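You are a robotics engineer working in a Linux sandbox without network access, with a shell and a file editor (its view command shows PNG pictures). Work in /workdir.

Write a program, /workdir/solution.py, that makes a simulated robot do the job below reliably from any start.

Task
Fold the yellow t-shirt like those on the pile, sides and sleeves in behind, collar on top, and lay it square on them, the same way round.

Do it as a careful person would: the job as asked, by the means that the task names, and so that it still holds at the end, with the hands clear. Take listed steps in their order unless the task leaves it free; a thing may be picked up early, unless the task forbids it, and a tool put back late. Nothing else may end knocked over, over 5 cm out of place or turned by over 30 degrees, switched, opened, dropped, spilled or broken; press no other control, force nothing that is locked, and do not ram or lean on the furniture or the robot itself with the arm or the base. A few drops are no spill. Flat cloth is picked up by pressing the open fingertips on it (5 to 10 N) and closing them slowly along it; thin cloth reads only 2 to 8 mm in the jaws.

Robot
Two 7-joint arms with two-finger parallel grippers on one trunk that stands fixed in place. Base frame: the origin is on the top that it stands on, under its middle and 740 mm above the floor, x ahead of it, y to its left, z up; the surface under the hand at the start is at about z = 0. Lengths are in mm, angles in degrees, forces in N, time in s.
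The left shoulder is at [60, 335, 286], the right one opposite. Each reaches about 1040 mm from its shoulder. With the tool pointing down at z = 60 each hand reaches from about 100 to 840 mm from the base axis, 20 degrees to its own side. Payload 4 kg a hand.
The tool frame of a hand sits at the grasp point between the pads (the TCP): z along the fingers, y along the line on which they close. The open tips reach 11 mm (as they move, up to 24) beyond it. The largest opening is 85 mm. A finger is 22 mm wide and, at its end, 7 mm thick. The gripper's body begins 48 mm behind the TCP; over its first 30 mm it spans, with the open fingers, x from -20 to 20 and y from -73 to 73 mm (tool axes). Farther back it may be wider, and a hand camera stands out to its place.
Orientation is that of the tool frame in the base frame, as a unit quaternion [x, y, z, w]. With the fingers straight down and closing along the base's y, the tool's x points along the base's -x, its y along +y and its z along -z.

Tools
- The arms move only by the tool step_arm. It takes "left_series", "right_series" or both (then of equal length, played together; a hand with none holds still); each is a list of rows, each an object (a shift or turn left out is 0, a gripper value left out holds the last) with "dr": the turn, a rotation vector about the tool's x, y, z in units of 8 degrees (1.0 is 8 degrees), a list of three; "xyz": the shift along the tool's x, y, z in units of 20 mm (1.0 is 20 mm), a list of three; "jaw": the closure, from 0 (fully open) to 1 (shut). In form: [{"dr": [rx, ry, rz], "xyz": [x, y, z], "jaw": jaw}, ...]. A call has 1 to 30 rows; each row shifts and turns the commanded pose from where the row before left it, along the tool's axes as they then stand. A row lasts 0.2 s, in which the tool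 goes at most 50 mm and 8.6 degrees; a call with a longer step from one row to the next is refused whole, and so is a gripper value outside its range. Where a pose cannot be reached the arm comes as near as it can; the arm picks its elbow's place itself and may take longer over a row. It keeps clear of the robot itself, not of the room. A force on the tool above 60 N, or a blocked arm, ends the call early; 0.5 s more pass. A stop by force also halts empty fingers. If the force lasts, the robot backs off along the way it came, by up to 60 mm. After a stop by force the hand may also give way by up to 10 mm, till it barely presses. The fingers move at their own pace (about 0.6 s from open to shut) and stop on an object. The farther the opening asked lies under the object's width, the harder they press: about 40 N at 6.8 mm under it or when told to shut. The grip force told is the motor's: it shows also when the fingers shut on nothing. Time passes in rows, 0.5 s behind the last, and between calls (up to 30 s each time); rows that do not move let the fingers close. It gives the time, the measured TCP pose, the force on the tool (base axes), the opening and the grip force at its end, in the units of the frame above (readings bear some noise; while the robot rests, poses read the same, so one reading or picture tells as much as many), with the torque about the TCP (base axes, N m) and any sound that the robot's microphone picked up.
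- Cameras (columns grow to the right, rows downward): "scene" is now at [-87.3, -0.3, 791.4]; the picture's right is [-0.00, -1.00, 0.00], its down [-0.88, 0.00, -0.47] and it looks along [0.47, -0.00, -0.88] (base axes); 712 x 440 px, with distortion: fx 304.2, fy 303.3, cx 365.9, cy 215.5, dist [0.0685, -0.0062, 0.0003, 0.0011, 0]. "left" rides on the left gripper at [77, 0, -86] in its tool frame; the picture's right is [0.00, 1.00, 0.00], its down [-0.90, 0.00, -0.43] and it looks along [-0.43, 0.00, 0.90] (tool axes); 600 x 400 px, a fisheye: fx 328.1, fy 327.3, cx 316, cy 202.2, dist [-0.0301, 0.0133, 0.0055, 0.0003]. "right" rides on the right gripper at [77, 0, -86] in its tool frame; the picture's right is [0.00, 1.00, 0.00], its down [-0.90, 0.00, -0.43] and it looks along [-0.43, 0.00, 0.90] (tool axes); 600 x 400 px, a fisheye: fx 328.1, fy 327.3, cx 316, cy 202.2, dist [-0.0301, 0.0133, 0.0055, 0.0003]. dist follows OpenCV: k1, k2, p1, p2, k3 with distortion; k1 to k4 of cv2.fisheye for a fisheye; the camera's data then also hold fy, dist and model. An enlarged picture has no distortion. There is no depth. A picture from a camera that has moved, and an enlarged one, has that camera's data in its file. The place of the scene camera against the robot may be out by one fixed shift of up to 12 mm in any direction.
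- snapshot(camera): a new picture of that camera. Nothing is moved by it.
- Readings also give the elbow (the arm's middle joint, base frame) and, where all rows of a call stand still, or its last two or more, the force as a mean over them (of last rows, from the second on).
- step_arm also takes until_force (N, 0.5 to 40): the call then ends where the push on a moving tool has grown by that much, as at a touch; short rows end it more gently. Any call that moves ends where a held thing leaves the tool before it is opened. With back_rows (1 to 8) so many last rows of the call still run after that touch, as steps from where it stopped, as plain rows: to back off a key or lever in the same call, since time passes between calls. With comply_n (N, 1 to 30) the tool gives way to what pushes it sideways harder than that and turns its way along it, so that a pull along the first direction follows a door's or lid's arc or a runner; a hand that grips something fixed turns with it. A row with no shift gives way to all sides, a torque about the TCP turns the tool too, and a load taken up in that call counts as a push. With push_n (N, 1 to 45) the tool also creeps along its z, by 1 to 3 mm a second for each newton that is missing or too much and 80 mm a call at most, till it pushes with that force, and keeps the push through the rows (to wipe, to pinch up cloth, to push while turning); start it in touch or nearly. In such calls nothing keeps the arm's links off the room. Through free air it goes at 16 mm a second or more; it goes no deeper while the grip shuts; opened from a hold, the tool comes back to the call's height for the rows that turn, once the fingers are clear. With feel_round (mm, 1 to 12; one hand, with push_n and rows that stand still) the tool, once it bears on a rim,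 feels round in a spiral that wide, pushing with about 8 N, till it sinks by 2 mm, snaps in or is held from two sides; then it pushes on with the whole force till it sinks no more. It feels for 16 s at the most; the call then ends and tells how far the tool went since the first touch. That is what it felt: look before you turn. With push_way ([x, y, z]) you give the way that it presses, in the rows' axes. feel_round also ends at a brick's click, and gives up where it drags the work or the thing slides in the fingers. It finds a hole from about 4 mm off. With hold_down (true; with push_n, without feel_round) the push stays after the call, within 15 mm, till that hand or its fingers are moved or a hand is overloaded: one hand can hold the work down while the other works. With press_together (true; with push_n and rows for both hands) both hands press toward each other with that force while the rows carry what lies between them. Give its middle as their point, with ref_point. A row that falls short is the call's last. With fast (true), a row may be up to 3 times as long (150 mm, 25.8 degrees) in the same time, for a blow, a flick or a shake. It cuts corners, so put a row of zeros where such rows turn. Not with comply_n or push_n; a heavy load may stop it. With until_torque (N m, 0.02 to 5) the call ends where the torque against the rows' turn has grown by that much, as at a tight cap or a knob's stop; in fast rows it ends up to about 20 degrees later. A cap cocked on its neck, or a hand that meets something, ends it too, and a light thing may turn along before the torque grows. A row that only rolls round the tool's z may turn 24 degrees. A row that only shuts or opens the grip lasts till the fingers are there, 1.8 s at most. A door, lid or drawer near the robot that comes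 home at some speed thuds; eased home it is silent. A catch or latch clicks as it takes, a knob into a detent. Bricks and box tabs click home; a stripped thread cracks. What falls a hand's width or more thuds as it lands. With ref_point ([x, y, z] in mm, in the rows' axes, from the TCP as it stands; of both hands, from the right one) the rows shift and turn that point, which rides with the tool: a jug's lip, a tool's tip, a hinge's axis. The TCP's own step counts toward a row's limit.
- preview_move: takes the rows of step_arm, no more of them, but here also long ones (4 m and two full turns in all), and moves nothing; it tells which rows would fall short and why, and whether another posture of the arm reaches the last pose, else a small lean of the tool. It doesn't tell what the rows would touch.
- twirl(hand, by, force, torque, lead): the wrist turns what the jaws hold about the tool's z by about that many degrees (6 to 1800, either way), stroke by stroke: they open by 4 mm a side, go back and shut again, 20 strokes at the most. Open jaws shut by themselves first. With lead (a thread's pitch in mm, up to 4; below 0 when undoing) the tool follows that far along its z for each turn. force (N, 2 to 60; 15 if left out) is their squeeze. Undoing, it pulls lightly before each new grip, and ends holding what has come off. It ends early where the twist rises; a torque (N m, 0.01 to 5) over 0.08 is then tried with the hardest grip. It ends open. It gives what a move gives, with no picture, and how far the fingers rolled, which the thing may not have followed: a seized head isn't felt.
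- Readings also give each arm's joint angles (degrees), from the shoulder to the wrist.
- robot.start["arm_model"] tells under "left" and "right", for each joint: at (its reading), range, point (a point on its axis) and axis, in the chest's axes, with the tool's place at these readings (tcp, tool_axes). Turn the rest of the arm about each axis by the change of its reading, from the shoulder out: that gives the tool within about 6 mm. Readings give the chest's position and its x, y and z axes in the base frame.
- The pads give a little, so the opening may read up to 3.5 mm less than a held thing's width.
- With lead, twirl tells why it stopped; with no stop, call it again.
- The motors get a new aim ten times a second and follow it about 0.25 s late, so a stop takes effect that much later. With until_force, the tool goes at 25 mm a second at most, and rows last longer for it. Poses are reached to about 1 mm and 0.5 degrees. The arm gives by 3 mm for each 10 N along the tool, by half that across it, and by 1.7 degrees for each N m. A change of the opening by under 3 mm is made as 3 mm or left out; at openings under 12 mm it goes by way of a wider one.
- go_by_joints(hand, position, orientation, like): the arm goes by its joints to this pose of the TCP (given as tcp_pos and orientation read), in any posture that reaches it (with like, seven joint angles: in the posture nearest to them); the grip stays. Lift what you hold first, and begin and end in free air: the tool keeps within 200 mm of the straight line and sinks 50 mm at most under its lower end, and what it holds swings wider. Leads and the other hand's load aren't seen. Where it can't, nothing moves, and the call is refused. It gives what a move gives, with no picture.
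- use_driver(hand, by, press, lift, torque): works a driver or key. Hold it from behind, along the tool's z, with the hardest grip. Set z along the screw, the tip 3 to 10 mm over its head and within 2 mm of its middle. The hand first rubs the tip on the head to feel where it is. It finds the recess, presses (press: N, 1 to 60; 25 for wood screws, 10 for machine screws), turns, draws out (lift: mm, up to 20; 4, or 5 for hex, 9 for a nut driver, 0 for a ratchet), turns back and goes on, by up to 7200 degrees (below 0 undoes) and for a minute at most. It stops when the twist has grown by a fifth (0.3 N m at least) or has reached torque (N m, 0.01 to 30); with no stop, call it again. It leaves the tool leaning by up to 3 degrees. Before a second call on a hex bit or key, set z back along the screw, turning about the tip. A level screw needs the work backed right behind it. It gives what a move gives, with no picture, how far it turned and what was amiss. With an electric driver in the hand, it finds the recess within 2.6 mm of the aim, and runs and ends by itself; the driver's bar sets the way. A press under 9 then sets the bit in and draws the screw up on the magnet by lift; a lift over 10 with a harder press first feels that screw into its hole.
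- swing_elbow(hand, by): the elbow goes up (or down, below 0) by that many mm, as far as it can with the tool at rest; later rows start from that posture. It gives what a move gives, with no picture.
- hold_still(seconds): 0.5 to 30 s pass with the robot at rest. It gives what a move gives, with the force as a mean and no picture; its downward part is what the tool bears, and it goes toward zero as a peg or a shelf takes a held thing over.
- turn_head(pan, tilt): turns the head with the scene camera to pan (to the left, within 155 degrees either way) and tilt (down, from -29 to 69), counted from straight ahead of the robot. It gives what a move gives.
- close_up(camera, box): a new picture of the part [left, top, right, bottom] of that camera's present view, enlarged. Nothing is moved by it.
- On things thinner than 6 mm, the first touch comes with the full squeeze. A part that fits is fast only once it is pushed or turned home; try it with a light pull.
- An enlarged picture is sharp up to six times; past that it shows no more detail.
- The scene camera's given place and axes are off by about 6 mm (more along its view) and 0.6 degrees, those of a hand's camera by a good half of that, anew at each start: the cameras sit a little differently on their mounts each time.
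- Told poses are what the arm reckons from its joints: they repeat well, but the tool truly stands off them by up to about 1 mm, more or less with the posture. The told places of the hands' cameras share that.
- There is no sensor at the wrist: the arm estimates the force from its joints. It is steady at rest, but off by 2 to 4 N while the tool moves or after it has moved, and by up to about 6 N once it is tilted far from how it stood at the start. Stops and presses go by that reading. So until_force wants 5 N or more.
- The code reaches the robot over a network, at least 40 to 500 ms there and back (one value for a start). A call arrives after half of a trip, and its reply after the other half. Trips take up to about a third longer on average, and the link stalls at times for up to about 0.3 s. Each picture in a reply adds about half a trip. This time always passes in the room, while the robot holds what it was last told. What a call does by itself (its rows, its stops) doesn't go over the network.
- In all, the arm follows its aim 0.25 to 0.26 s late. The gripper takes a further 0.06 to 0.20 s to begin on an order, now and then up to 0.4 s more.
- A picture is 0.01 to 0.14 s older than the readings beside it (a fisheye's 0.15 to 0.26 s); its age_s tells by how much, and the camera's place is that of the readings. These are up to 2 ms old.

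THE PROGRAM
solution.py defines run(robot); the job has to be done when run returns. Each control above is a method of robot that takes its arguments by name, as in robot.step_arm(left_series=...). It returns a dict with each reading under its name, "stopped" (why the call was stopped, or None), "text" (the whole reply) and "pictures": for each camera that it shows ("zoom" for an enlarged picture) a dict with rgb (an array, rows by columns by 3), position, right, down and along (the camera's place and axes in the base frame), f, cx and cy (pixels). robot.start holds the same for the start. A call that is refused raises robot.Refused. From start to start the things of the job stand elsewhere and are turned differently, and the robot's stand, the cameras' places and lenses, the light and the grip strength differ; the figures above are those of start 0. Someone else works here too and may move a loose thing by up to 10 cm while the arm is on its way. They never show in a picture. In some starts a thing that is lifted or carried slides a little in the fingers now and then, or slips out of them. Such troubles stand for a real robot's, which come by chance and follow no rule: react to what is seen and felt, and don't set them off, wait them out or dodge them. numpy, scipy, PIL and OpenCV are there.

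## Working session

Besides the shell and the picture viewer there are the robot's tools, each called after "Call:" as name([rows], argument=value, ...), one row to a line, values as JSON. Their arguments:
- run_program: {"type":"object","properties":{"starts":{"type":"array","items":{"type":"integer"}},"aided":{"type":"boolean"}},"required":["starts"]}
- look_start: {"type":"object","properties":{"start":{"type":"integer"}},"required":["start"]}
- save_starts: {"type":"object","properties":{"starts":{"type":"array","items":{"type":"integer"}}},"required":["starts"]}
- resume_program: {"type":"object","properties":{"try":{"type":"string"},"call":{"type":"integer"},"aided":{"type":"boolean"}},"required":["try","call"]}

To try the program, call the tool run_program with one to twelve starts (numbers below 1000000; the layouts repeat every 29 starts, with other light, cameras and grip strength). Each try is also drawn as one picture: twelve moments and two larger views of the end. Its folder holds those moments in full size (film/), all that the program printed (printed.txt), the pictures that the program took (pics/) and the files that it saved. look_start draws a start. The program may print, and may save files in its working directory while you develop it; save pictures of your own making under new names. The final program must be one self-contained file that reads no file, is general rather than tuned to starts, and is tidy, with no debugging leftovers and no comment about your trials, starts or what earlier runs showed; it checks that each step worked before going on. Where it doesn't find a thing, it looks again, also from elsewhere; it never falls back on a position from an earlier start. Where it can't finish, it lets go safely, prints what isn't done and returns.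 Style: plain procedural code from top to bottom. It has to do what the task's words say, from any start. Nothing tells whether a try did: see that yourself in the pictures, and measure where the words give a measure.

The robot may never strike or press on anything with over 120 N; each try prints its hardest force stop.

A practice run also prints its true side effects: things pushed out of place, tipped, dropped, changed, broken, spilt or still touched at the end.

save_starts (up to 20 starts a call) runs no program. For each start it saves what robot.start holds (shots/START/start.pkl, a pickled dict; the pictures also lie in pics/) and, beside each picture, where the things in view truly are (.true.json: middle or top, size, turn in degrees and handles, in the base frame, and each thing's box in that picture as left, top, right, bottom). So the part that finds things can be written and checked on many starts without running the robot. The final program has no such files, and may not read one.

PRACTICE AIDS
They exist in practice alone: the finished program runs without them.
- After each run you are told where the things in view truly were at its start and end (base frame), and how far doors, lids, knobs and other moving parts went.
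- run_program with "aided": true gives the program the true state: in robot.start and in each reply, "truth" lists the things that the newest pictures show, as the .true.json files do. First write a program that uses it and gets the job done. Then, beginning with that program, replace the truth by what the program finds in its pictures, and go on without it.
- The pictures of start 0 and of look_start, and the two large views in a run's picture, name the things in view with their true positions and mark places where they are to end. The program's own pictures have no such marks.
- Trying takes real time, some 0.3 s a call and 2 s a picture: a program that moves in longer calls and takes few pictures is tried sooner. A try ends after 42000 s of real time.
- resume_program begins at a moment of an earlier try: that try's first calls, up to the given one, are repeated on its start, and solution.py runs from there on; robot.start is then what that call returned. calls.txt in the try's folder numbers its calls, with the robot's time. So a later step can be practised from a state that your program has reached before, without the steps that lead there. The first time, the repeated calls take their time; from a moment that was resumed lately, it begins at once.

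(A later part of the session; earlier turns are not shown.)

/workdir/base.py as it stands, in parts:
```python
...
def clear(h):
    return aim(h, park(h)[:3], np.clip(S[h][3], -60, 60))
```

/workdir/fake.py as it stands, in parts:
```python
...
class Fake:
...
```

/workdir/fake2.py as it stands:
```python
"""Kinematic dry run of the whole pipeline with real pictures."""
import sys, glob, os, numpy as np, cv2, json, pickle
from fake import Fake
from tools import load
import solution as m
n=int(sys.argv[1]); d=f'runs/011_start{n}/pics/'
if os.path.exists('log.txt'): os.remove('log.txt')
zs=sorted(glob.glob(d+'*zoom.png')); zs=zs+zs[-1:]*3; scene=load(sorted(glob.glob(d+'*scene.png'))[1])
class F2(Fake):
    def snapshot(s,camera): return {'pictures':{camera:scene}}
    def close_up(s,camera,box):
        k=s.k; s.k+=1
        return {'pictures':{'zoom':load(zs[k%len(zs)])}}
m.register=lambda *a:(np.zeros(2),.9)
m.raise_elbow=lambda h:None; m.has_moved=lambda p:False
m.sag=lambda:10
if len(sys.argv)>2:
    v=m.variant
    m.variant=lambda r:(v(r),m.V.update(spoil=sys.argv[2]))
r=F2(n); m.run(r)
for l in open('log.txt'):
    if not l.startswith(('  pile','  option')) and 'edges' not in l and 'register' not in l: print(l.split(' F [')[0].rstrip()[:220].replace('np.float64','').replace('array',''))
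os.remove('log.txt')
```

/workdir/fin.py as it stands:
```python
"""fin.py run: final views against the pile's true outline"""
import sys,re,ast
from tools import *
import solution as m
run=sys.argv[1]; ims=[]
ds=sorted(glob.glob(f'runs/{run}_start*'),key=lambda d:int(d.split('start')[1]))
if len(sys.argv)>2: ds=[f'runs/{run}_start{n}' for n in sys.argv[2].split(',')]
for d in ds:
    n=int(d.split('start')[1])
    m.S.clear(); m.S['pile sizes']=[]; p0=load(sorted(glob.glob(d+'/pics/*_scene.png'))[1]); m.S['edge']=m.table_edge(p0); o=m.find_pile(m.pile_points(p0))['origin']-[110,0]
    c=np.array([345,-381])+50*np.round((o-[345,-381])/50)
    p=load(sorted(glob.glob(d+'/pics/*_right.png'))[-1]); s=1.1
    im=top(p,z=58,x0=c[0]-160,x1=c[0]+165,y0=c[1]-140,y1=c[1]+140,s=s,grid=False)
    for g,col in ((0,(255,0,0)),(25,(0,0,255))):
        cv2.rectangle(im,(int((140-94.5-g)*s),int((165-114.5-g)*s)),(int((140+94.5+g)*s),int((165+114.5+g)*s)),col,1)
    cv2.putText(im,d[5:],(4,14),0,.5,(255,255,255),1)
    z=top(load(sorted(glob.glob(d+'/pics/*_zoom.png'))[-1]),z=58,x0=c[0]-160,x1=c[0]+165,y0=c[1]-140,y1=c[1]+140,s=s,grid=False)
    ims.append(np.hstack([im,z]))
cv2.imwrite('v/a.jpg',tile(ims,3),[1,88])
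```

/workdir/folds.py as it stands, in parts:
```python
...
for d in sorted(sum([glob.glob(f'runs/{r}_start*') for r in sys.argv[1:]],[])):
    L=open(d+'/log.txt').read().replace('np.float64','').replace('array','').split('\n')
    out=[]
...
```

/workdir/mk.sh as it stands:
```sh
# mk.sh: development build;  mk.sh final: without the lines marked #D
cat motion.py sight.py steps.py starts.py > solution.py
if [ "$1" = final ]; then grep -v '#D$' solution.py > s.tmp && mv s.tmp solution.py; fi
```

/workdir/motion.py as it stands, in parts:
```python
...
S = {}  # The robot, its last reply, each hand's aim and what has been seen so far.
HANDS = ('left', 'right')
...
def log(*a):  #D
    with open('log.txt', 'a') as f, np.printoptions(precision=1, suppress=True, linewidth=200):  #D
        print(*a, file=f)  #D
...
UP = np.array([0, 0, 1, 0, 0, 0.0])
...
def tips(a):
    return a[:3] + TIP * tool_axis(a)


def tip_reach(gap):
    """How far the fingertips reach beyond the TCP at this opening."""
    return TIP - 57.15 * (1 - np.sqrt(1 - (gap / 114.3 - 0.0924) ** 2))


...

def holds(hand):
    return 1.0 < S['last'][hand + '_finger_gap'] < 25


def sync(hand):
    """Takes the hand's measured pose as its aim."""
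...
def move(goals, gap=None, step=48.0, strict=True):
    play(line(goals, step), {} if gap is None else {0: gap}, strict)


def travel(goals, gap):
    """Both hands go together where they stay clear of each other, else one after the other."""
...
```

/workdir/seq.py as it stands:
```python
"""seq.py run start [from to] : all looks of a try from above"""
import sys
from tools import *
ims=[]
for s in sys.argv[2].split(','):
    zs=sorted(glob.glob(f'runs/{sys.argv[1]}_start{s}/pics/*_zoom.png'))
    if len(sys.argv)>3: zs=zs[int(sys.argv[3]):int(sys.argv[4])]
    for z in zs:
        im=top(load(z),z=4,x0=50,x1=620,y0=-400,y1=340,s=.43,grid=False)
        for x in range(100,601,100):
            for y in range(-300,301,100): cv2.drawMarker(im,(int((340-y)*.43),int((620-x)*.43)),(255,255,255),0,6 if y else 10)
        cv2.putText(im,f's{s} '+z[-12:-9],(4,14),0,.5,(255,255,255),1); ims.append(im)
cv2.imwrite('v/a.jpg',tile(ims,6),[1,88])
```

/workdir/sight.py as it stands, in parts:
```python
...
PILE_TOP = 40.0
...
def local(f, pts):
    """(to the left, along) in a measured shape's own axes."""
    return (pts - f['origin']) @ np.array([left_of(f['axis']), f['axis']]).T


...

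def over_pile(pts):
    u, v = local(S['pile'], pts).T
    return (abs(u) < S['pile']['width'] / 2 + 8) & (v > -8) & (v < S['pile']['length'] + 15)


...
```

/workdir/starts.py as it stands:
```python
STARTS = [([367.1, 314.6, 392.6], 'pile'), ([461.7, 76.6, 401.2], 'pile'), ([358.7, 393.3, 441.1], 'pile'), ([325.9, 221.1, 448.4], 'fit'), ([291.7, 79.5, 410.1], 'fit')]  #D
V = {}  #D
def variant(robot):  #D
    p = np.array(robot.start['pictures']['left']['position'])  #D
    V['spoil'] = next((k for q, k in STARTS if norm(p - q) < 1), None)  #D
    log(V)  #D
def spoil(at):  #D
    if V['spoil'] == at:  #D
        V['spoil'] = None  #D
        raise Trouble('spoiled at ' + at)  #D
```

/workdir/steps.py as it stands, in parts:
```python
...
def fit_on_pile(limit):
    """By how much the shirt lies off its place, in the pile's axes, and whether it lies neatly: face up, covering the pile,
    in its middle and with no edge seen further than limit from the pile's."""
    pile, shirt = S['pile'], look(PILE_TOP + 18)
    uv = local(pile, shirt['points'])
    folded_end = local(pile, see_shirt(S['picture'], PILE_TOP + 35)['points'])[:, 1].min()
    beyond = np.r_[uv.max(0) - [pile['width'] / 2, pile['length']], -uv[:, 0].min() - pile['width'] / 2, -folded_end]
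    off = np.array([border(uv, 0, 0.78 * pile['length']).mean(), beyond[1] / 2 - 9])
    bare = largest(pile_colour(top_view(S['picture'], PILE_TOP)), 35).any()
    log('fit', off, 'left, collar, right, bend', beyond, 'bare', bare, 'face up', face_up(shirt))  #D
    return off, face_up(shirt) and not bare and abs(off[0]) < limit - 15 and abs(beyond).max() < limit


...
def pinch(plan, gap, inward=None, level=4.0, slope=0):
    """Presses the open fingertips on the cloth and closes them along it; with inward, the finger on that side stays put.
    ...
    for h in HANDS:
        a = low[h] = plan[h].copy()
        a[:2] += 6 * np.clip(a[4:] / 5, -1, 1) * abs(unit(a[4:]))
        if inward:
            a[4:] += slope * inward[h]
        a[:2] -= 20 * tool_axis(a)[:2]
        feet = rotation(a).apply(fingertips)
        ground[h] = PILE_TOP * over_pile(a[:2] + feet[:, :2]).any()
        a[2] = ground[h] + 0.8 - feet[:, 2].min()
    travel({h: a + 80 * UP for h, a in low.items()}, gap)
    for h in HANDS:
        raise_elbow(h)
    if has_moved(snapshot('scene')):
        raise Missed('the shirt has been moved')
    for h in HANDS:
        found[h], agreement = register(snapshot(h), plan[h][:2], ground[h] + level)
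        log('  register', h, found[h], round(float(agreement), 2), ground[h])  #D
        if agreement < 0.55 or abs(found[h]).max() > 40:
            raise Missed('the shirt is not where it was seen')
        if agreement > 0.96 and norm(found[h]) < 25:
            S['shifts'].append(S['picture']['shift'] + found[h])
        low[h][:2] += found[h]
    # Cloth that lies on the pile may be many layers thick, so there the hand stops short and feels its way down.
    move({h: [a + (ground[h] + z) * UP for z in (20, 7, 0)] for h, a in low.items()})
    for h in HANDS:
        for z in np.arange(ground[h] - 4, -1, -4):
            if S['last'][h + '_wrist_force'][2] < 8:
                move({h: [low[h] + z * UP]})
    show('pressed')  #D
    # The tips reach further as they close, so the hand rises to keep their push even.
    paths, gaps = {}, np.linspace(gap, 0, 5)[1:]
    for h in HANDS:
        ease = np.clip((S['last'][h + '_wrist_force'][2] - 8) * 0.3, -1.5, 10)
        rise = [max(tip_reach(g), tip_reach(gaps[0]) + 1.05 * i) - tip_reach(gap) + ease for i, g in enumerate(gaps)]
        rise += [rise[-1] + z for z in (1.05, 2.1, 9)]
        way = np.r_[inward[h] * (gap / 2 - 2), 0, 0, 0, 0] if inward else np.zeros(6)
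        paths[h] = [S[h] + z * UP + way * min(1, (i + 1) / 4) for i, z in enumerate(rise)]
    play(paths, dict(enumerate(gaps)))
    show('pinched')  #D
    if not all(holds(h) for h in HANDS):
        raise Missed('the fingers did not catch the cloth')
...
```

```bash
cd /workdir; python fin.py 023; for d in runs/023_start*; do echo "$d $(grep -E '^fit|LESS|TIGHT|OFF|TROUBLE' $d/log.txt | sed -E 's/np.float64//g; s/left, collar, right, bend//; s/bare False face up True//; s/ +/ /g' | cut -c1-70 | tr '\n' '|' | cut -c1-900)"; tail -3 $d/log.txt | grep -oE 'real=[0-9]+'; done; for d in runs/023_start*; do grep -oE 'real=[0-9]+' $d/log.txt | tail -1; done | tr '\n' ' '
```

```text
runs/023_start1009 fit [-2.7 3.6] [14.1 25.1 19.2 -6. ] |fit [-2.5 3.1] [16.2 24.2 19.3 -6.6] |
runs/023_start1012 fit [-11.5 3.7] [ 3.7 25.5 10.9 5. ] |fit [-11.8 2.7] [ 0.1 23.3 11.3 6.6] |fit [-13. 0.7] [ 5.3 19.4 12.6 9.6] |TROUBLE the shirt, as it is folded, does not fit the pile|TROUBLE the fingers did not catch the cloth| OFF 11 1 None t: 454.7 | left_tcp_pos: [125.8, 163.1, 160.9] | left_o|fit [ 0.3 -4.5] [15.5 9.1 6.4 5.1] |fit [-0.1 -4.5] [19.5 9.1 2.3 5.8] |
runs/023_start1015  TIGHT 6|fit [5.6 3.1] [15.2 24.2 -0.5 -3.5] |fit [5.8 4.1] [13.3 26.1 -0.8 -5.3] |
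runs/023_start1016 fit [-6.7 2.3] [12.7 22.6 13.6 3.5] |fit [-6.3 2.3] [13.6 22.6 14.7 2.7] |TROUBLE spoiled at pile| OFF 19 1 None t: 247.1 | left_tcp_pos: [247.0, -249.0, 99.5] | left_o| OFF 14 0 stopped in row 7 (right hand): the held thing left the tool;|TROUBLE stopped in row 7 (right hand): the held thing left the tool; t| TIGHT 3| OFF 17 2 None t: 307.4 | left_tcp_pos: [176.8, 133.6, 43.1] | left_or| OFF 10 2 None t: 310.5 | left_tcp_pos: [163.5, 141.0, 164.6] | left_o|fit [-2. 0.2] [10.9 18.4 16.2 0.4] |fit [-1.8 0.7] [11.2 19.3 16.4 1. ] |
runs/023_start1018  TIGHT 1| LESS LEAN 0.7 27 6|fit [-5.9 1.9] [15.2 21.7 8. 0.2] |fit [-6.4 1.9] [13.5 21.7 9. 0.1] |
runs/023_start1019 fit [-6. -3.4] [ 7.9 11.1 10.2 5.9] |fit [-6.1 -2.4] [ 1.1 13.1 10.3 7.3] |TROUBLE spoiled at pile|fit [-0.5 -2.9] [ 6.6 12.2 8.7 5.9] |fit [-0.5 -2.9] [ 7.6 12.2 8.8 8. ] |
runs/023_start1020 TROUBLE the last fold does not lie as it should|TROUBLE the fingers did not catch the cloth|TROUBLE the fingers did not catch the cloth| LESS LEAN 0.8 23 12|fit [-4.1 -4.9] [ 10.2 8.3 11.9 -10.2] |fit [-2.1 -1.3] [11.5 15.3 11.1 7.2] |fit [-4.8 0.3] [ 8.8 18.6 17.1 6. ] |TROUBLE the shirt, as it is folded, does not fit the pile|fit [-16.4 -0.1] [ 2.8 17.8 16.6 -7.4] |fit [-15.9 0.4] [11.1 18.8 17.6 8.7] |
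runs/023_start1022 TROUBLE the last fold does not lie as it should| LESS LEAN 0.8 22 18|fit [-6.8 2.6] [10.5 23.3 14.6 -0.6] |fit [-6.8 2.6] [ 6.6 23.2 14.7 -3. ] |TROUBLE spoiled at pile| OFF 11 0 None t: 459.5 | left_tcp_pos: [247.7, -200.4, 102.7] | left_|TROUBLE the fingers did not catch the cloth| OFF 9 0 None t: 481.4 | left_tcp_pos: [247.9, -200.3, 75.1] | left_or|TROUBLE the fingers did not catch the cloth| LESS LEAN 0.8 22 6|fit [-4. 2.2] [ 8.6 22.3 13.3 -1.2] |fit [-4. 2.2] [ 5.6 22.3 13.1 -3. ] |
runs/023_start1035 fit [-1.5 0.5] [17.6 19. -1.9 8.4] |fit [-1.5 0. ] [ 7.2 18.1 -0.9 5.9] |
runs/023_start1037  LESS LEAN 0.9 21 16| LESS LEAN 0.7 30 11| OFF 110 10 None t: 238.8 | left_tcp_pos: [210.8, 73.7, 53.5] | left_o|fit [5.2 0.6] [11. 19.2 3.7 -3. ] |fit [5.2 1.1] [ 6.8 20.2 -0.4 -3.6] |
runs/023_start1039 fit [-2.3 2.1] [ 2. 22.2 0.5 -3.8] |fit [-2.8 1.6] [ 2. 21.3 1.5 2.2] |
runs/023_start1040  LESS LEAN 0.8 24 -7|fit [-3. 0.2] [11.3 18.5 11. -8.2] |fit [-3.7 0.2] [ 8.5 18.4 13. -3. ] |
real=6558 real=13872 real=5357 real=12311 real=6434 real=10604 real=22606 real=19429 real=7276 real=8011 real=7320 real=7669 
```

View /workdir/v/a.jpg

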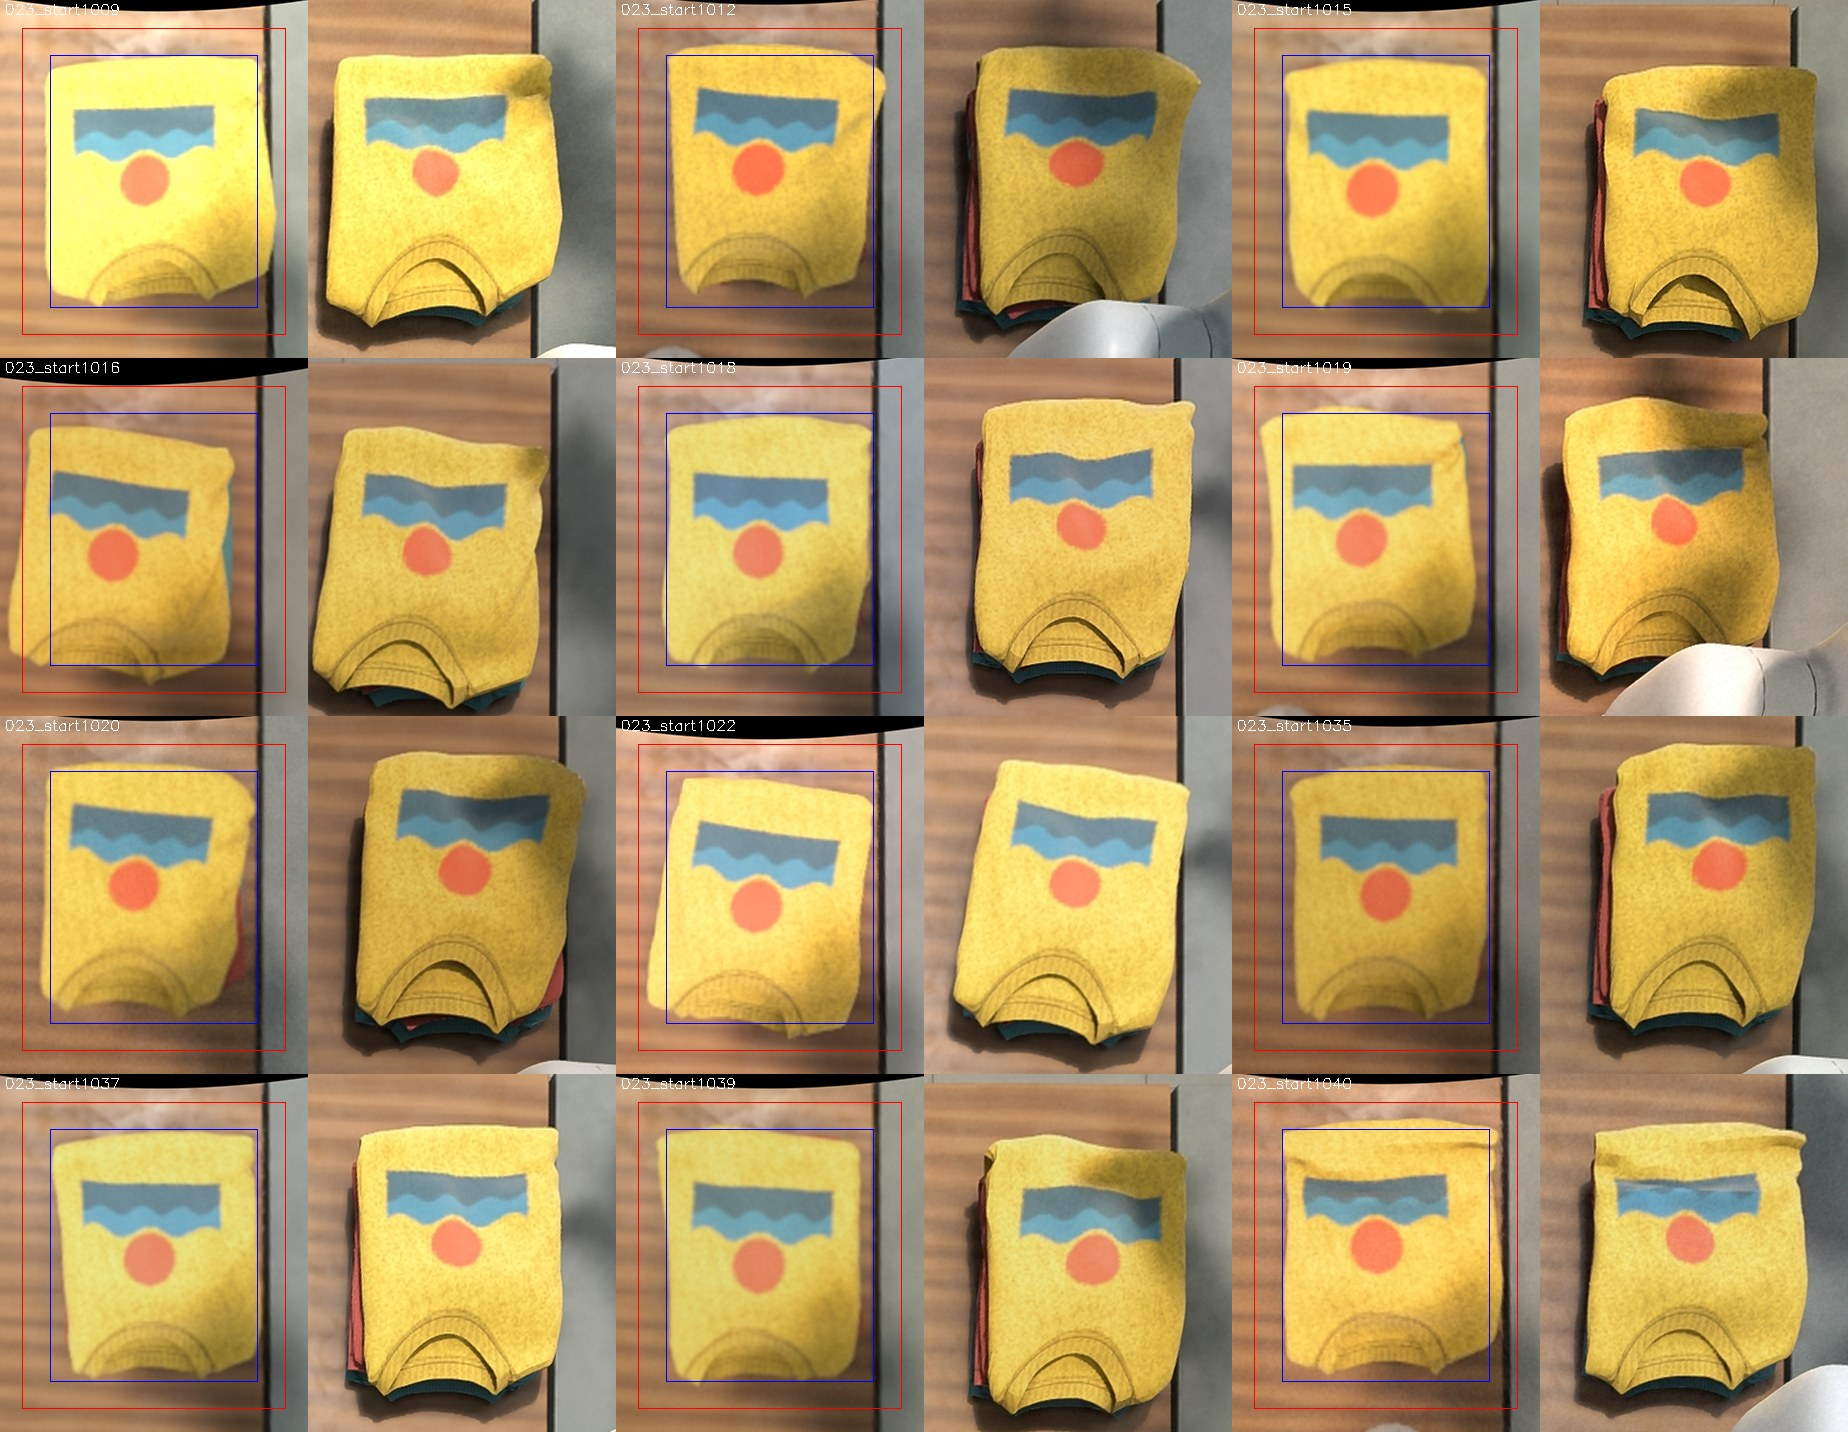

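```bash
cd /workdir; f() { sed -E 's/np.float64//g; s/array//g; s/([0-9]\.[0-9])[0-9]+/\1/g; s/ +/ /g' ; }; grep -B9 -A7 'OFF 110' runs/023_start1037/log.txt | f | cut -c1-330; echo; grep -B5 -A8 'OFF 19' runs/023_start1016/log.txt | f | cut -c1-260; echo; grep -B4 -A7 -E 'OFF (11|9) 0' runs/023_start1022/log.txt | f | cut -c1-220; echo; grep -A22 'spoiled at pile' runs/023_start1019/log.txt | f | grep -v option| cut -c1-200
```

```text
[pressed] t=228.8 real=5210 stop=
 left [213, -47, 24, 1, 0, 0] F [-2.3, -1.1, 9.4] gap 30.0 elb [174, 92, 614] J [66, 39, -3, 114, 4, 28, -72]
 right [525, -87, 24, 1, 0, 0] F [-0.7, -0.2, 3.1] gap 30.0 elb [337, -187, 568] J [28, 48, 1, 90, -1, 42, -26]
[pinched] t=231.7 real=5605 stop=
 left [213, -34, 37, 1, 0, 0] F [-1.3, -1.2, -2.7] gap 3.6 elb [171, 106, 624] J [65, 36, -3, 116, 4, 27, -72]
 right [525, -74, 35, 1, 0, 0] F [1.3, 1.0, -2.1] gap 3.6 elb [334, -181, 569] J [30, 48, 1, 88, -1, 44, -27]
[over] t=237.0 real=6507 stop=
 left [212, 44, 38, 1, 0, 0] F [-1.2, -1.3, 1.2] gap 4.0 elb [26, 52, 600] J [99, 41, 52, 131, -59, 37, -1]
 right [519, 82, 35, 1, 10, -27] F [-0.4, 1.5, 0.9] gap 3.2 elb [272, 5, 427] J [58, 70, 15, 44, 11, 82, -54]
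 OFF 110 10 None t: 238.8 | left_tcp_pos: [210.8, 73.7, 53.5] | left_orientation: [1.0, 0.0, 0.0, -0.0] | left_wrist_force: [-2.4, 0.7, -1.7] | left_wrist_torque: [-0.1, -0.3, -0.0] | left_finger_gap: 30.0 | left_gripper_force: 0.1 | left_joint angles: [100.1, 36.7, 55.4, 135.1, -56.2, 34.9, -0.9] | left_elbow: [23.0, 77.0, 619.
 RAISE right
 RAISE left
[clear] t=251.7 real=6702 stop=
 left [470, 270, 260, 0, 0, 0] F [-1.8, -2.6, -1.5] gap 50.0 elb [182, 305, 688] J [14, 17, 8, 95, -3, 68, -5]
 right [470, -400, 260, 0, 0, 0] F [0.8, 0.7, -1.7] gap 50.0 elb [185, -344, 687] J [-4, 17, 8, 95, -3, 68, 13]
measure {'origin': ([152. , 89.5]), 'axis': ([ 1., -0.]), 'width': (171.7), 'length': (428.8)} wanted 170 bulge 8 [[-82.0, 76.0], [-80.0, 80.0], [-79.0, 82.0], [-87.0, 86.0], [-91.0, 90.0], [-91.0, 92.0]]
edge {'right': ((-62.3), (23.1)), 'left': ((56.6), (11.8))} {'left': ([164. , 146.1, 25. , 89.8, 0. , 10. ]), 'right': ([175. , 27. , 25. , -90.2, 0. , 15. ])} 96

 option ends [ 486. -460.] [ 486. -262.] 2056 False False
 option ends [ 486. -262.] [ 486. -460.] 757 False False
chosen ends {'left': ([ 244.6, -252.3, 25. , -56.3, 0. , -0. ]), 'right': ([ 449.5, -425.1, 25. , 126.3, -0. , 0. ])} {'left': (-90.0), 'right': (90.0)}
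 register left [5. 2.] 0.9 40.0
 register right [-23. 7.] 0.7 0.0
 OFF 19 1 None t: 247.1 | left_tcp_pos: [247.0, -249.0, 99.5] | left_orientation: [0.8, -0.4, -0.0, -0.0] | left_wrist_force: [-0.2, -1.1, 0.5] | left_wrist_torque: [0.3, 0.0, 0.1] | left_finger_gap: 50.0 | left_gripper_force: 0.0 | left_joint angles: [66.5, 5
[pressed] t=254.8 real=7129 stop=
 left [250, -250, 61, -56, 0, 0] F [-1.3, 0.4, 2.6] gap 50.0 elb [203, 18, 529] J [66, 55, -12, 67, 11, 59, -22]
 right [433, -423, 38, 126, 0, 0] F [-2.6, -10.6, 29.6] gap 60.0 elb [287, -444, 621] J [-26, 37, -16, 118, 23, 28, 118]
 OFF 14 0 stopped in row 7 (right hand): the held thing left the tool; the commanded pose is now the measured one t: 258.4 | left_tcp_pos: [249.7, -250.3, 74.2] | left_orientation: [0.8, -0.4, 0.0, 0.0] | left_wrist_force: [-0.7, 0.5, 1.2] | left_wrist_torque:
TROUBLE stopped in row 7 (right hand): the held thing left the tool; the commanded pose is now the measured one
[end] t=258.4 real=7235 stop=stopped in row 7 (right hand): the held thing left the tool;
 left [250, -250, 74, -56, 0, 0] F [-0.7, 0.5, 1.2] gap 0.0 elb [202, 22, 535] J [66, 54, -12, 66, 11, 61, -22]
 right [428, -421, 45, 126, 0, 0] F [0.4, 0.9, 4.1] gap 1.6 elb [276, -440, 630] J [-26, 35, -16, 119, 21, 28, 120]

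 option ends [ 493. -207.] [ 491. -400.] 744 False False
chosen ends {'left': ([ 242.1, -204.3, 25. , -49.8, 0. , -0. ]), 'right': ([ 451.8, -368.8, 25. , 133.2, -0. , 0. ])} {'left': (-90.0), 'right': (90.0)}
 register left [6. 4.] 0.9 40.0
 register right [-19. 6.] 0.8 0.0
 OFF 11 0 None t: 459.5 | left_tcp_pos: [247.7, -200.4, 102.7] | left_orientation: [0.9, -0.4, -0.0, 0.0] | left_wrist_force: [1.5, -1.0, 0.8] | left_wrist_torque: [0.1, 0.1, 0.0] | left_finger_gap: 50.4 | left_gripper_f
[pressed] t=470.1 real=9518 stop=
 left [248, -200, 61, -50, 0, 0] F [0.9, -1.0, 1.5] gap 50.4 elb [203, 45, 560] J [64, 50, -11, 79, 11, 53, -29]
 right [438, -366, 30, 133, 0, 0] F [3.6, -2.3, 7.6] gap 84.8 elb [307, -411, 617] J [-17, 38, -16, 119, 24, 25, 115]
[pinched] t=477.7 real=9692 stop=
 left [248, -200, 74, -50, 0, 0] F [1.3, -1.7, -1.4] gap 2.4 elb [201, 50, 567] J [64, 48, -12, 78, 11, 54, -29]
 right [438, -366, 44, 133, 0, 0] F [1.4, 2.2, 16.9] gap 46.7 elb [291, -412, 628] J [-18, 36, -18, 119, 23, 28, 116]
TROUBLE the fingers did not catch the cloth
[end] t=477.7 real=9692 stop=
 left [248, -200, 74, -50, 0, 0] F [1.3, -1.7, -1.4] gap 2.4 elb [201, 50, 567] J [64, 48, -12, 78, 11, 54, -29]
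 right [438, -366, 44, 133, 0, 0] F [1.4, 2.2, 16.9] gap 46.7 elb [291, -412, 628] J [-18, 36, -18, 119, 23, 28, 116]
 OFF 9 0 None t: 481.4 | left_tcp_pos: [247.9, -200.3, 75.1] | left_orientation: [0.9, -0.4, 0.0, -0.0] | left_wrist_force: [1.4, -1.7, -1.1] | left_wrist_torque: [0.1, 0.1, -0.1] | left_finger_gap: 2.4 | left_gripper_fo
[clear] t=488.1 real=9923 stop=
 left [248, -200, 75, -50, 0, 0] F [1.5, -1.8, -1.0] gap 2.4 elb [201, 50, 567] J [64, 48, -12, 78, 11, 54, -29]
 right [470, -400, 259, 0, 0, 0] F [-0.2, -0.3, -0.5] gap 50.4 elb [183, -349, 688] J [-6, 17, 4, 95, -1, 68, 11]
[clear] t=498.9 real=10063 stop=
 left [471, 270, 260, 0, 0, 0] F [1.4, -2.1, -0.8] gap 50.4 elb [182, 302, 688] J [15, 17, 10, 95, -3, 68, -5]
 right [470, -400, 259, 0, 0, 0] F [0.2, -0.6, -0.7] gap 50.4 elb [183, -349, 688] J [-6, 17, 4, 95, -1, 68, 11]
 pile {'origin': ([ 439.7, -285.2]), 'axis': ([-1. , 0.1]), 'width': (176.4), 'length': (217.9)}

TROUBLE spoiled at pile
[end] t=242.2 real=6915 stop=
 left [470, 270, 260, 0, 0, 0] F [1.3, 0.3, 0.6] gap 34.3 elb [182, 309, 688] J [12, 17, 6, 95, -2, 68, -6]
 right [470, -400, 261, 0, 0, 0] F [2.6, 1.5, -1.5] gap 85.2 elb [184, -348, 688] J [-6, 17, 6, 95, -2, 68, 12]
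[clear] t=247.5 real=6936 stop=
 left [470, 270, 260, 0, 0, 0] F [1.4, 1.8, 0.4] gap 50.3 elb [182, 309, 688] J [12, 17, 6, 95, -2, 68, -6]
 right [470, -400, 260, 0, 0, 0] F [-0.9, 0.2, -1.2] gap 50.3 elb [184, -348, 688] J [-6, 17, 6, 95, -2, 68, 12]
 pile None
 edges [([454.0, -377.0], [216.0, -359.0], 0.0), ([223.0, -542.0], [440.0, -557.0], 0.6), ([440.0, -556.0], [454.0, -380.0], 0.0), ([195.0, -392.0], [222.0, -541.0], 2.2)]
chosen ends {'left': ([ 196.2, -367.7, 25. , 28. , -22.1, -11.7]), 'right': ([ 404.6, -518.1, 25. , 128.8, -0. , 0. ])} {'left': (-49.9), 'right': (90.0)}
 register left [5. 3.] 0.9 40.0
 register right [-9. 10.] 0.9 40.0
[pressed] t=273.4 real=7418 stop=
 left [203, -364, 64, 28, -22, -12] F [-0.3, 1.7, 4.6] gap 50.3 elb [218, -23, 452] J [67, 67, -3, 43, -23, 69, -88]
 right [396, -508, 61, 129, 0, 0] F [0.8, -0.9, 1.0] gap 50.3 elb [234, -478, 639] J [-39, 33, -15, 118, 16, 31, 142]
[pinched] t=276.6 real=7509 stop=
 left [203, -364, 77, 28, -22, -12] F [2.0, -0.6, -1.4] gap 4.1 elb [219, -21, 455] J [66, 66, -3, 42, -23, 71, -88]
```

```bash
cd /workdir; for s in 1020 1022 1012 1016 1037 1040 1039; do echo "$s: $(grep -E '^chosen|TROUBLE' runs/023_start$s/log.txt | sed -E 's/chosen ([a-z_]+).*/\1/; s/TROUBLE the /!/' | cut -c1-22 | tr '\n' ',')"; done; python seq.py 023 1020
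```

```text
1020: ends,side_left,hem,!last fold does not li,ends,ends,side_left,hem,!fingers did not catch,side_left,side_left,ends,ends,side_left,hem,!fingers did not catch,side_left,hem,!shirt, as it is folde,ends,ends,side_left,ends,ends,side_left,hem,side_left,hem,
1022: ends,side_left,hem,!last fold does not li,side_left,hem,side_left,hem,TROUBLE spoiled at pil,ends,!fingers did not catch,ends,hem,!fingers did not catch,ends,hem,hem,side_left,hem,side_left,hem,side_left,hem,side_left,ends,ends,side_left,hem,
1012: ends,side_left,hem,!shirt, as it is folde,ends,side_right,!fingers did not catch,ends,ends,ends,ends,side_left,hem,
1016: ends,side_left,hem,TROUBLE spoiled at pil,ends,TROUBLE stopped in row,ends,side_left,hem,side_left,hem,side_left,hem,
1037: ends,side_left,hem,side_left,hem,
1040: ends,side_left,hem,side_left,hem,
1039: ends,side_left,side_left,hem,
```

View /workdir/v/a.jpg

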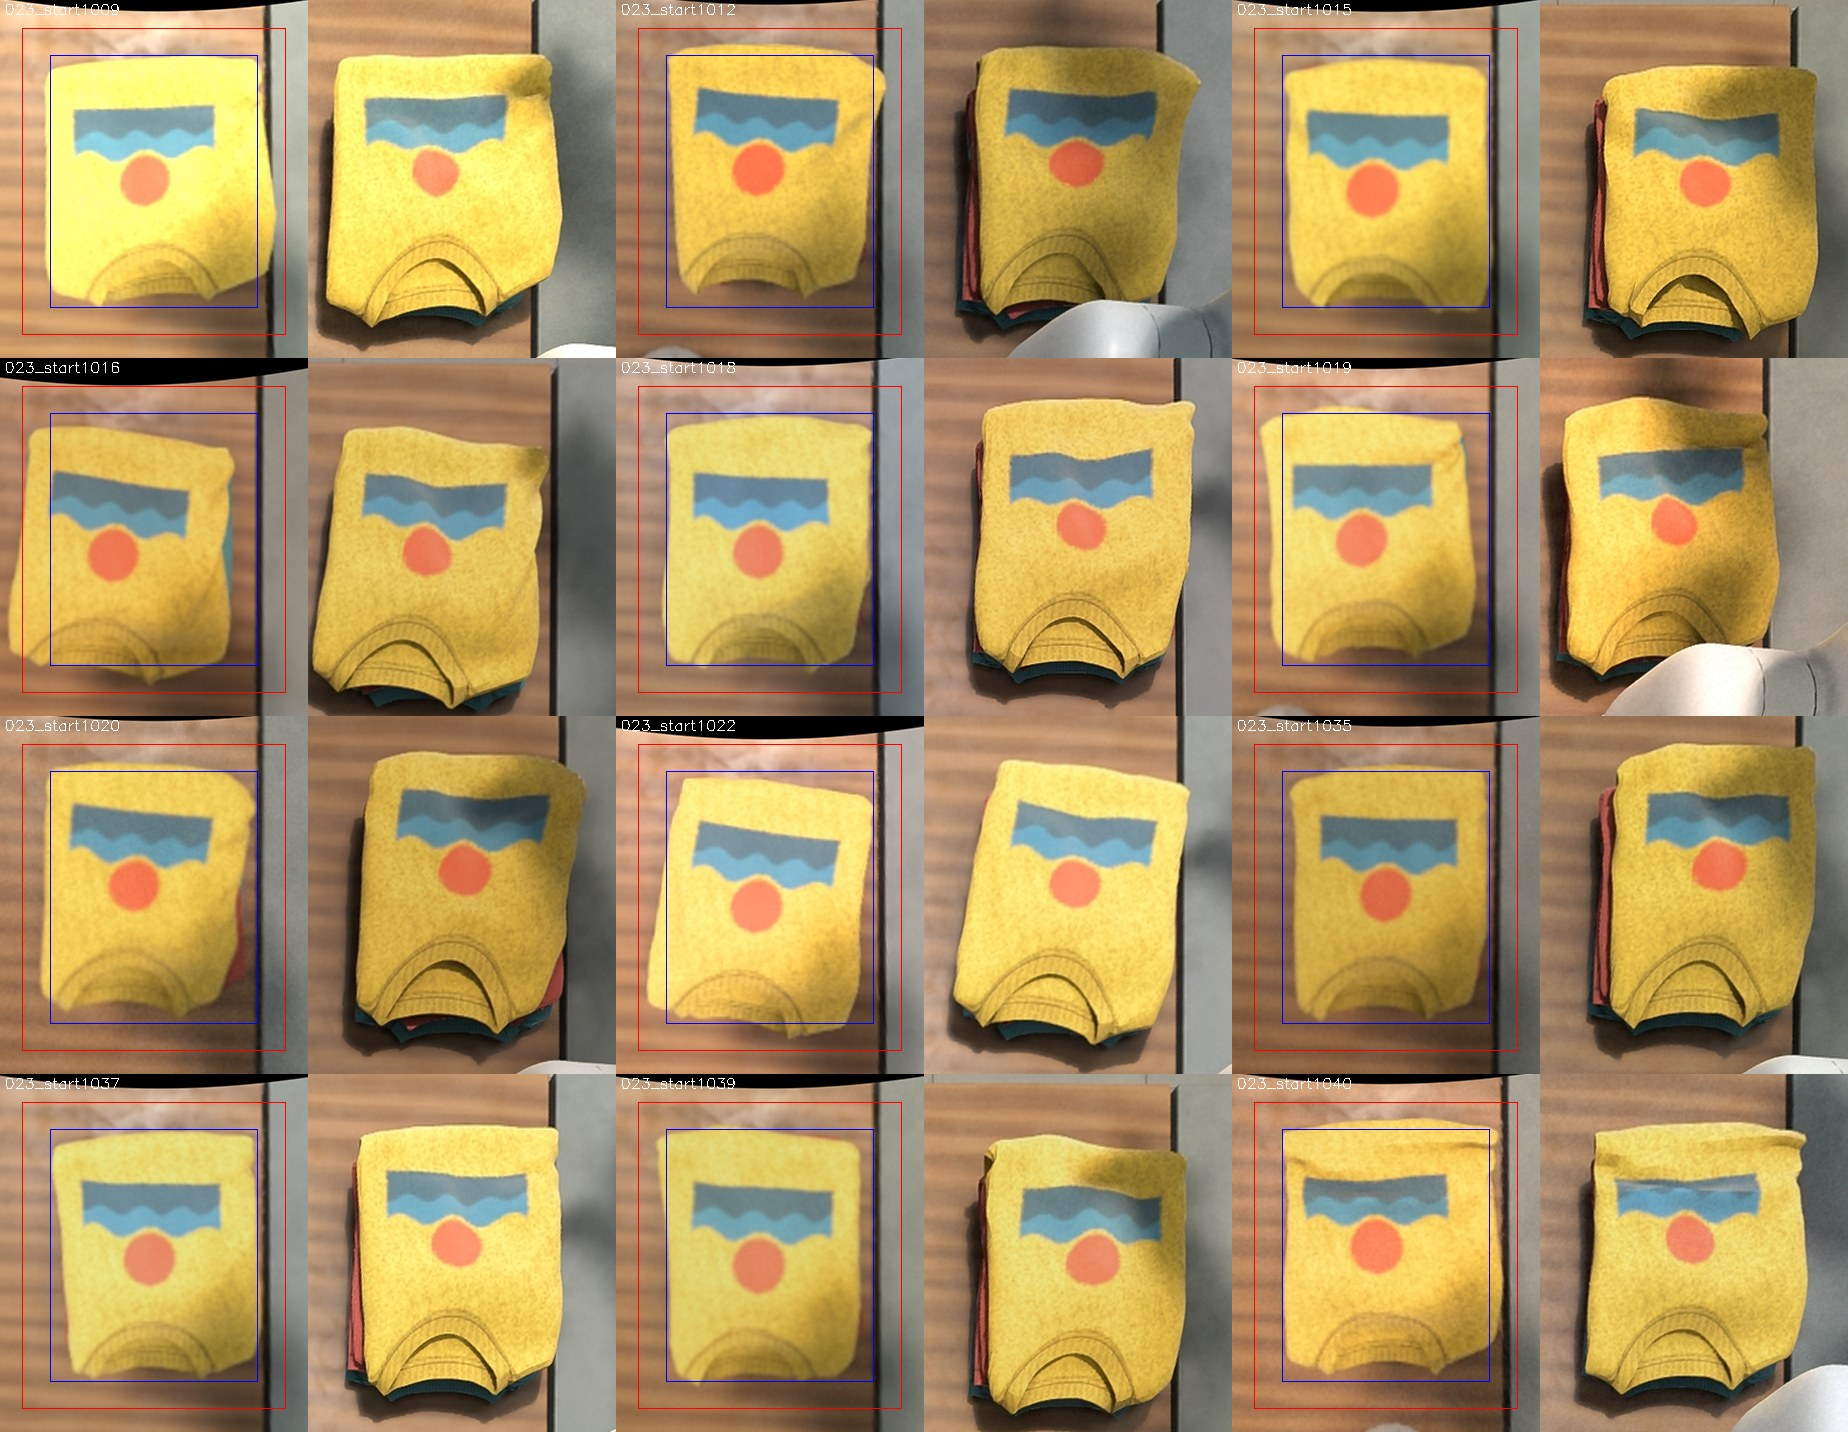

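```bash
cd /workdir; mkdir -p old023; cp motion.py sight.py steps.py starts.py solution.py old023/; python - <<'E'
def sub(path, old, new):
    s=open(path).read(); assert s.count(old)==1,(path,old,s.count(old)); open(path,'w').write(s.replace(old,new))
sub('sight.py','''def over_pile(pts):
    u, v = local(S['pile'], pts).T
    return (abs(u) < S['pile']['width'] / 2 + 8) & (v > -8) & (v < S['pile']['length'] + 15)
''','''def over_pile(pts, margin=8):
    u, v = local(S['pile'], pts).T
    return (abs(u) < S['pile']['width'] / 2 + margin) & (v > -margin) & (v < S['pile']['length'] + 7 + margin)
''')
sub('steps.py','''        a[2] = ground[h] + 0.8 - feet[:, 2].min()
    travel({h: a + 80 * UP for h, a in low.items()}, gap)
''','''        a[2] = 0.8 - feet[:, 2].min()
    travel({h: a + (ground[h] + 80) * UP for h, a in low.items()}, gap)
''')
sub('steps.py','''    # Cloth that lies on the pile may be many layers thick, so there the hand stops short and feels its way down.
    move({h: [a + (ground[h] + z) * UP for z in (20, 7, 0)] for h, a in low.items()})
    for h in HANDS:
        for z in np.arange(ground[h] - 4, -1, -4):
            if S['last'][h + '_wrist_force'][2] < 8:
                move({h: [low[h] + z * UP]})
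''','''    # Where a finger may come down on the pile, the hand stops above its top and feels its way down.
    spare = {h: (PILE_TOP + 12) * over_pile(tips(a)[:2], gap / 2 + 20) for h, a in low.items()}
    move({h: [a + (spare[h] + z) * UP for z in (20, 7, 0)] for h, a in low.items()})
    for h in HANDS:
        for z in np.arange(spare[h] - 4, -1, -4):
            if push(h) < 6:
                move({h: [low[h] + z * UP]})
''')
sub('steps.py','''        ease = np.clip((S['last'][h + '_wrist_force'][2] - 8) * 0.3, -1.5, 10)''','''        ease = np.clip((push(h) - 8) * 0.3, -1.5, 10)''')
sub('motion.py','''def holds(hand):
''','''def push(hand):
    return S['last'][hand + '_wrist_force'][2]


def holds(hand):
''')
E
sh mk.sh
cat > t25.py <<'E'
"""pinch with a stand-in that feels a rigid pile and table; and how near normal pinches came to the pile"""
import re,glob,os,numpy as np, solution as m
from fake import Fake
from scipy.spatial.transform import Rotation as Rot
m.register=lambda p,spot,z:(np.array([-23.,7]) if spot[1]<-400 else np.zeros(2),.9); m.raise_elbow=lambda h:None; m.has_moved=lambda p:False; m.log=lambda *a:None; m.show=lambda t:None
class F(Fake):
    worst=0; n=0
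    def step_arm(s,**k):
        r=Fake.step_arm(s,**k); s.n+=1
        for h in m.HANDS:
            p=np.array(r[h+'_tcp_pos']); g=r[h+'_finger_gap']
            feet=p+Rot.from_quat(r[h+'_orientation']).apply([[x,y,m.tip_reach(g)] for x in(-11,11) for y in(-g/2,g/2)])
            top=42*((abs(feet[:,0]-345)<114.5)&(abs(feet[:,1]+331)<94.5))+2
            f=max(0,(top-feet[:,2]).max())/.3; r[h+'_wrist_force']=s.r[h+'_wrist_force']=[0,0,f]; s.worst=max(s.worst,f)
        return r
for plan in ({'left':[244.6,-252.3,25,-56.3,0,0],'right':[449.5,-425.1,25,126.3,0,0]},{'left':[300,100,25,-56.3,0,0],'right':[400,-190,25,90,0,0]},{'left':[300,100,25,-56.3,0,0],'right':[400,-100,25,90,0,0]}):
    r=F(18); m.S.clear(); m.S.update(robot=r,last=r.start,shifts=[],pile={'origin':np.array([452.,-331]),'axis':np.array([-1.,0]),'width':182,'length':217})
    for h in m.HANDS: m.sync(h)
    m.pinch({h:np.array(a,float) for h,a in plan.items()},50)
    print('calls',r.n,'worst force',round(r.worst,1),{h:m.S[h][:3].round() for h in m.HANDS})
for d in sorted(glob.glob('runs/02[23]_start*')):
    L=open(d+'/log.txt').read().split('spoiled')[0].split('lie neatly')[0]
    py=float(re.search(r"pile \{'origin': array\(\[ *[\d.]+ *, *(-[\d.]+)",L)[1])
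    ys=[int(y) for y in re.findall(r"\[pressed\].*\n.*\n *right \[\d+, (-?\d+)",L)]
    print(d[5:],round(min(ys)-py-91),end='; ')
E
python t25.py; echo; python fake2.py 18 2>&1 | grep -E 'Done|Trouble|Error'; rm -f log.txt
```

```text
calls 9 worst force 10.7 {'left': array([ 245., -252.,   76.]), 'right': array([ 426., -418.,   76.])}
calls 3 worst force 4.0 {'left': array([300., 100.,  34.]), 'right': array([ 400., -190.,   34.])}
calls 3 worst force 4.0 {'left': array([300., 100.,  34.]), 'right': array([ 400., -100.,   34.])}
022_start1012 142; 022_start1013 78; 022_start1014 80; 022_start1015 104; 022_start1016 79; 022_start1017 165; 022_start1018 95; 022_start1019 133; 022_start1020 122; 022_start1021 110; 022_start1022 81; 022_start1036 75; 023_start1009 19; 023_start1012 142; 023_start1015 125; 023_start1016 77; 023_start1018 89; 023_start1019 135; 023_start1020 47; 023_start1022 93; 023_start1035 134; 023_start1037 75; 023_start1039 111; 023_start1040 71; 
Done: the yellow shirt lies folded on the pile, collar up.
```

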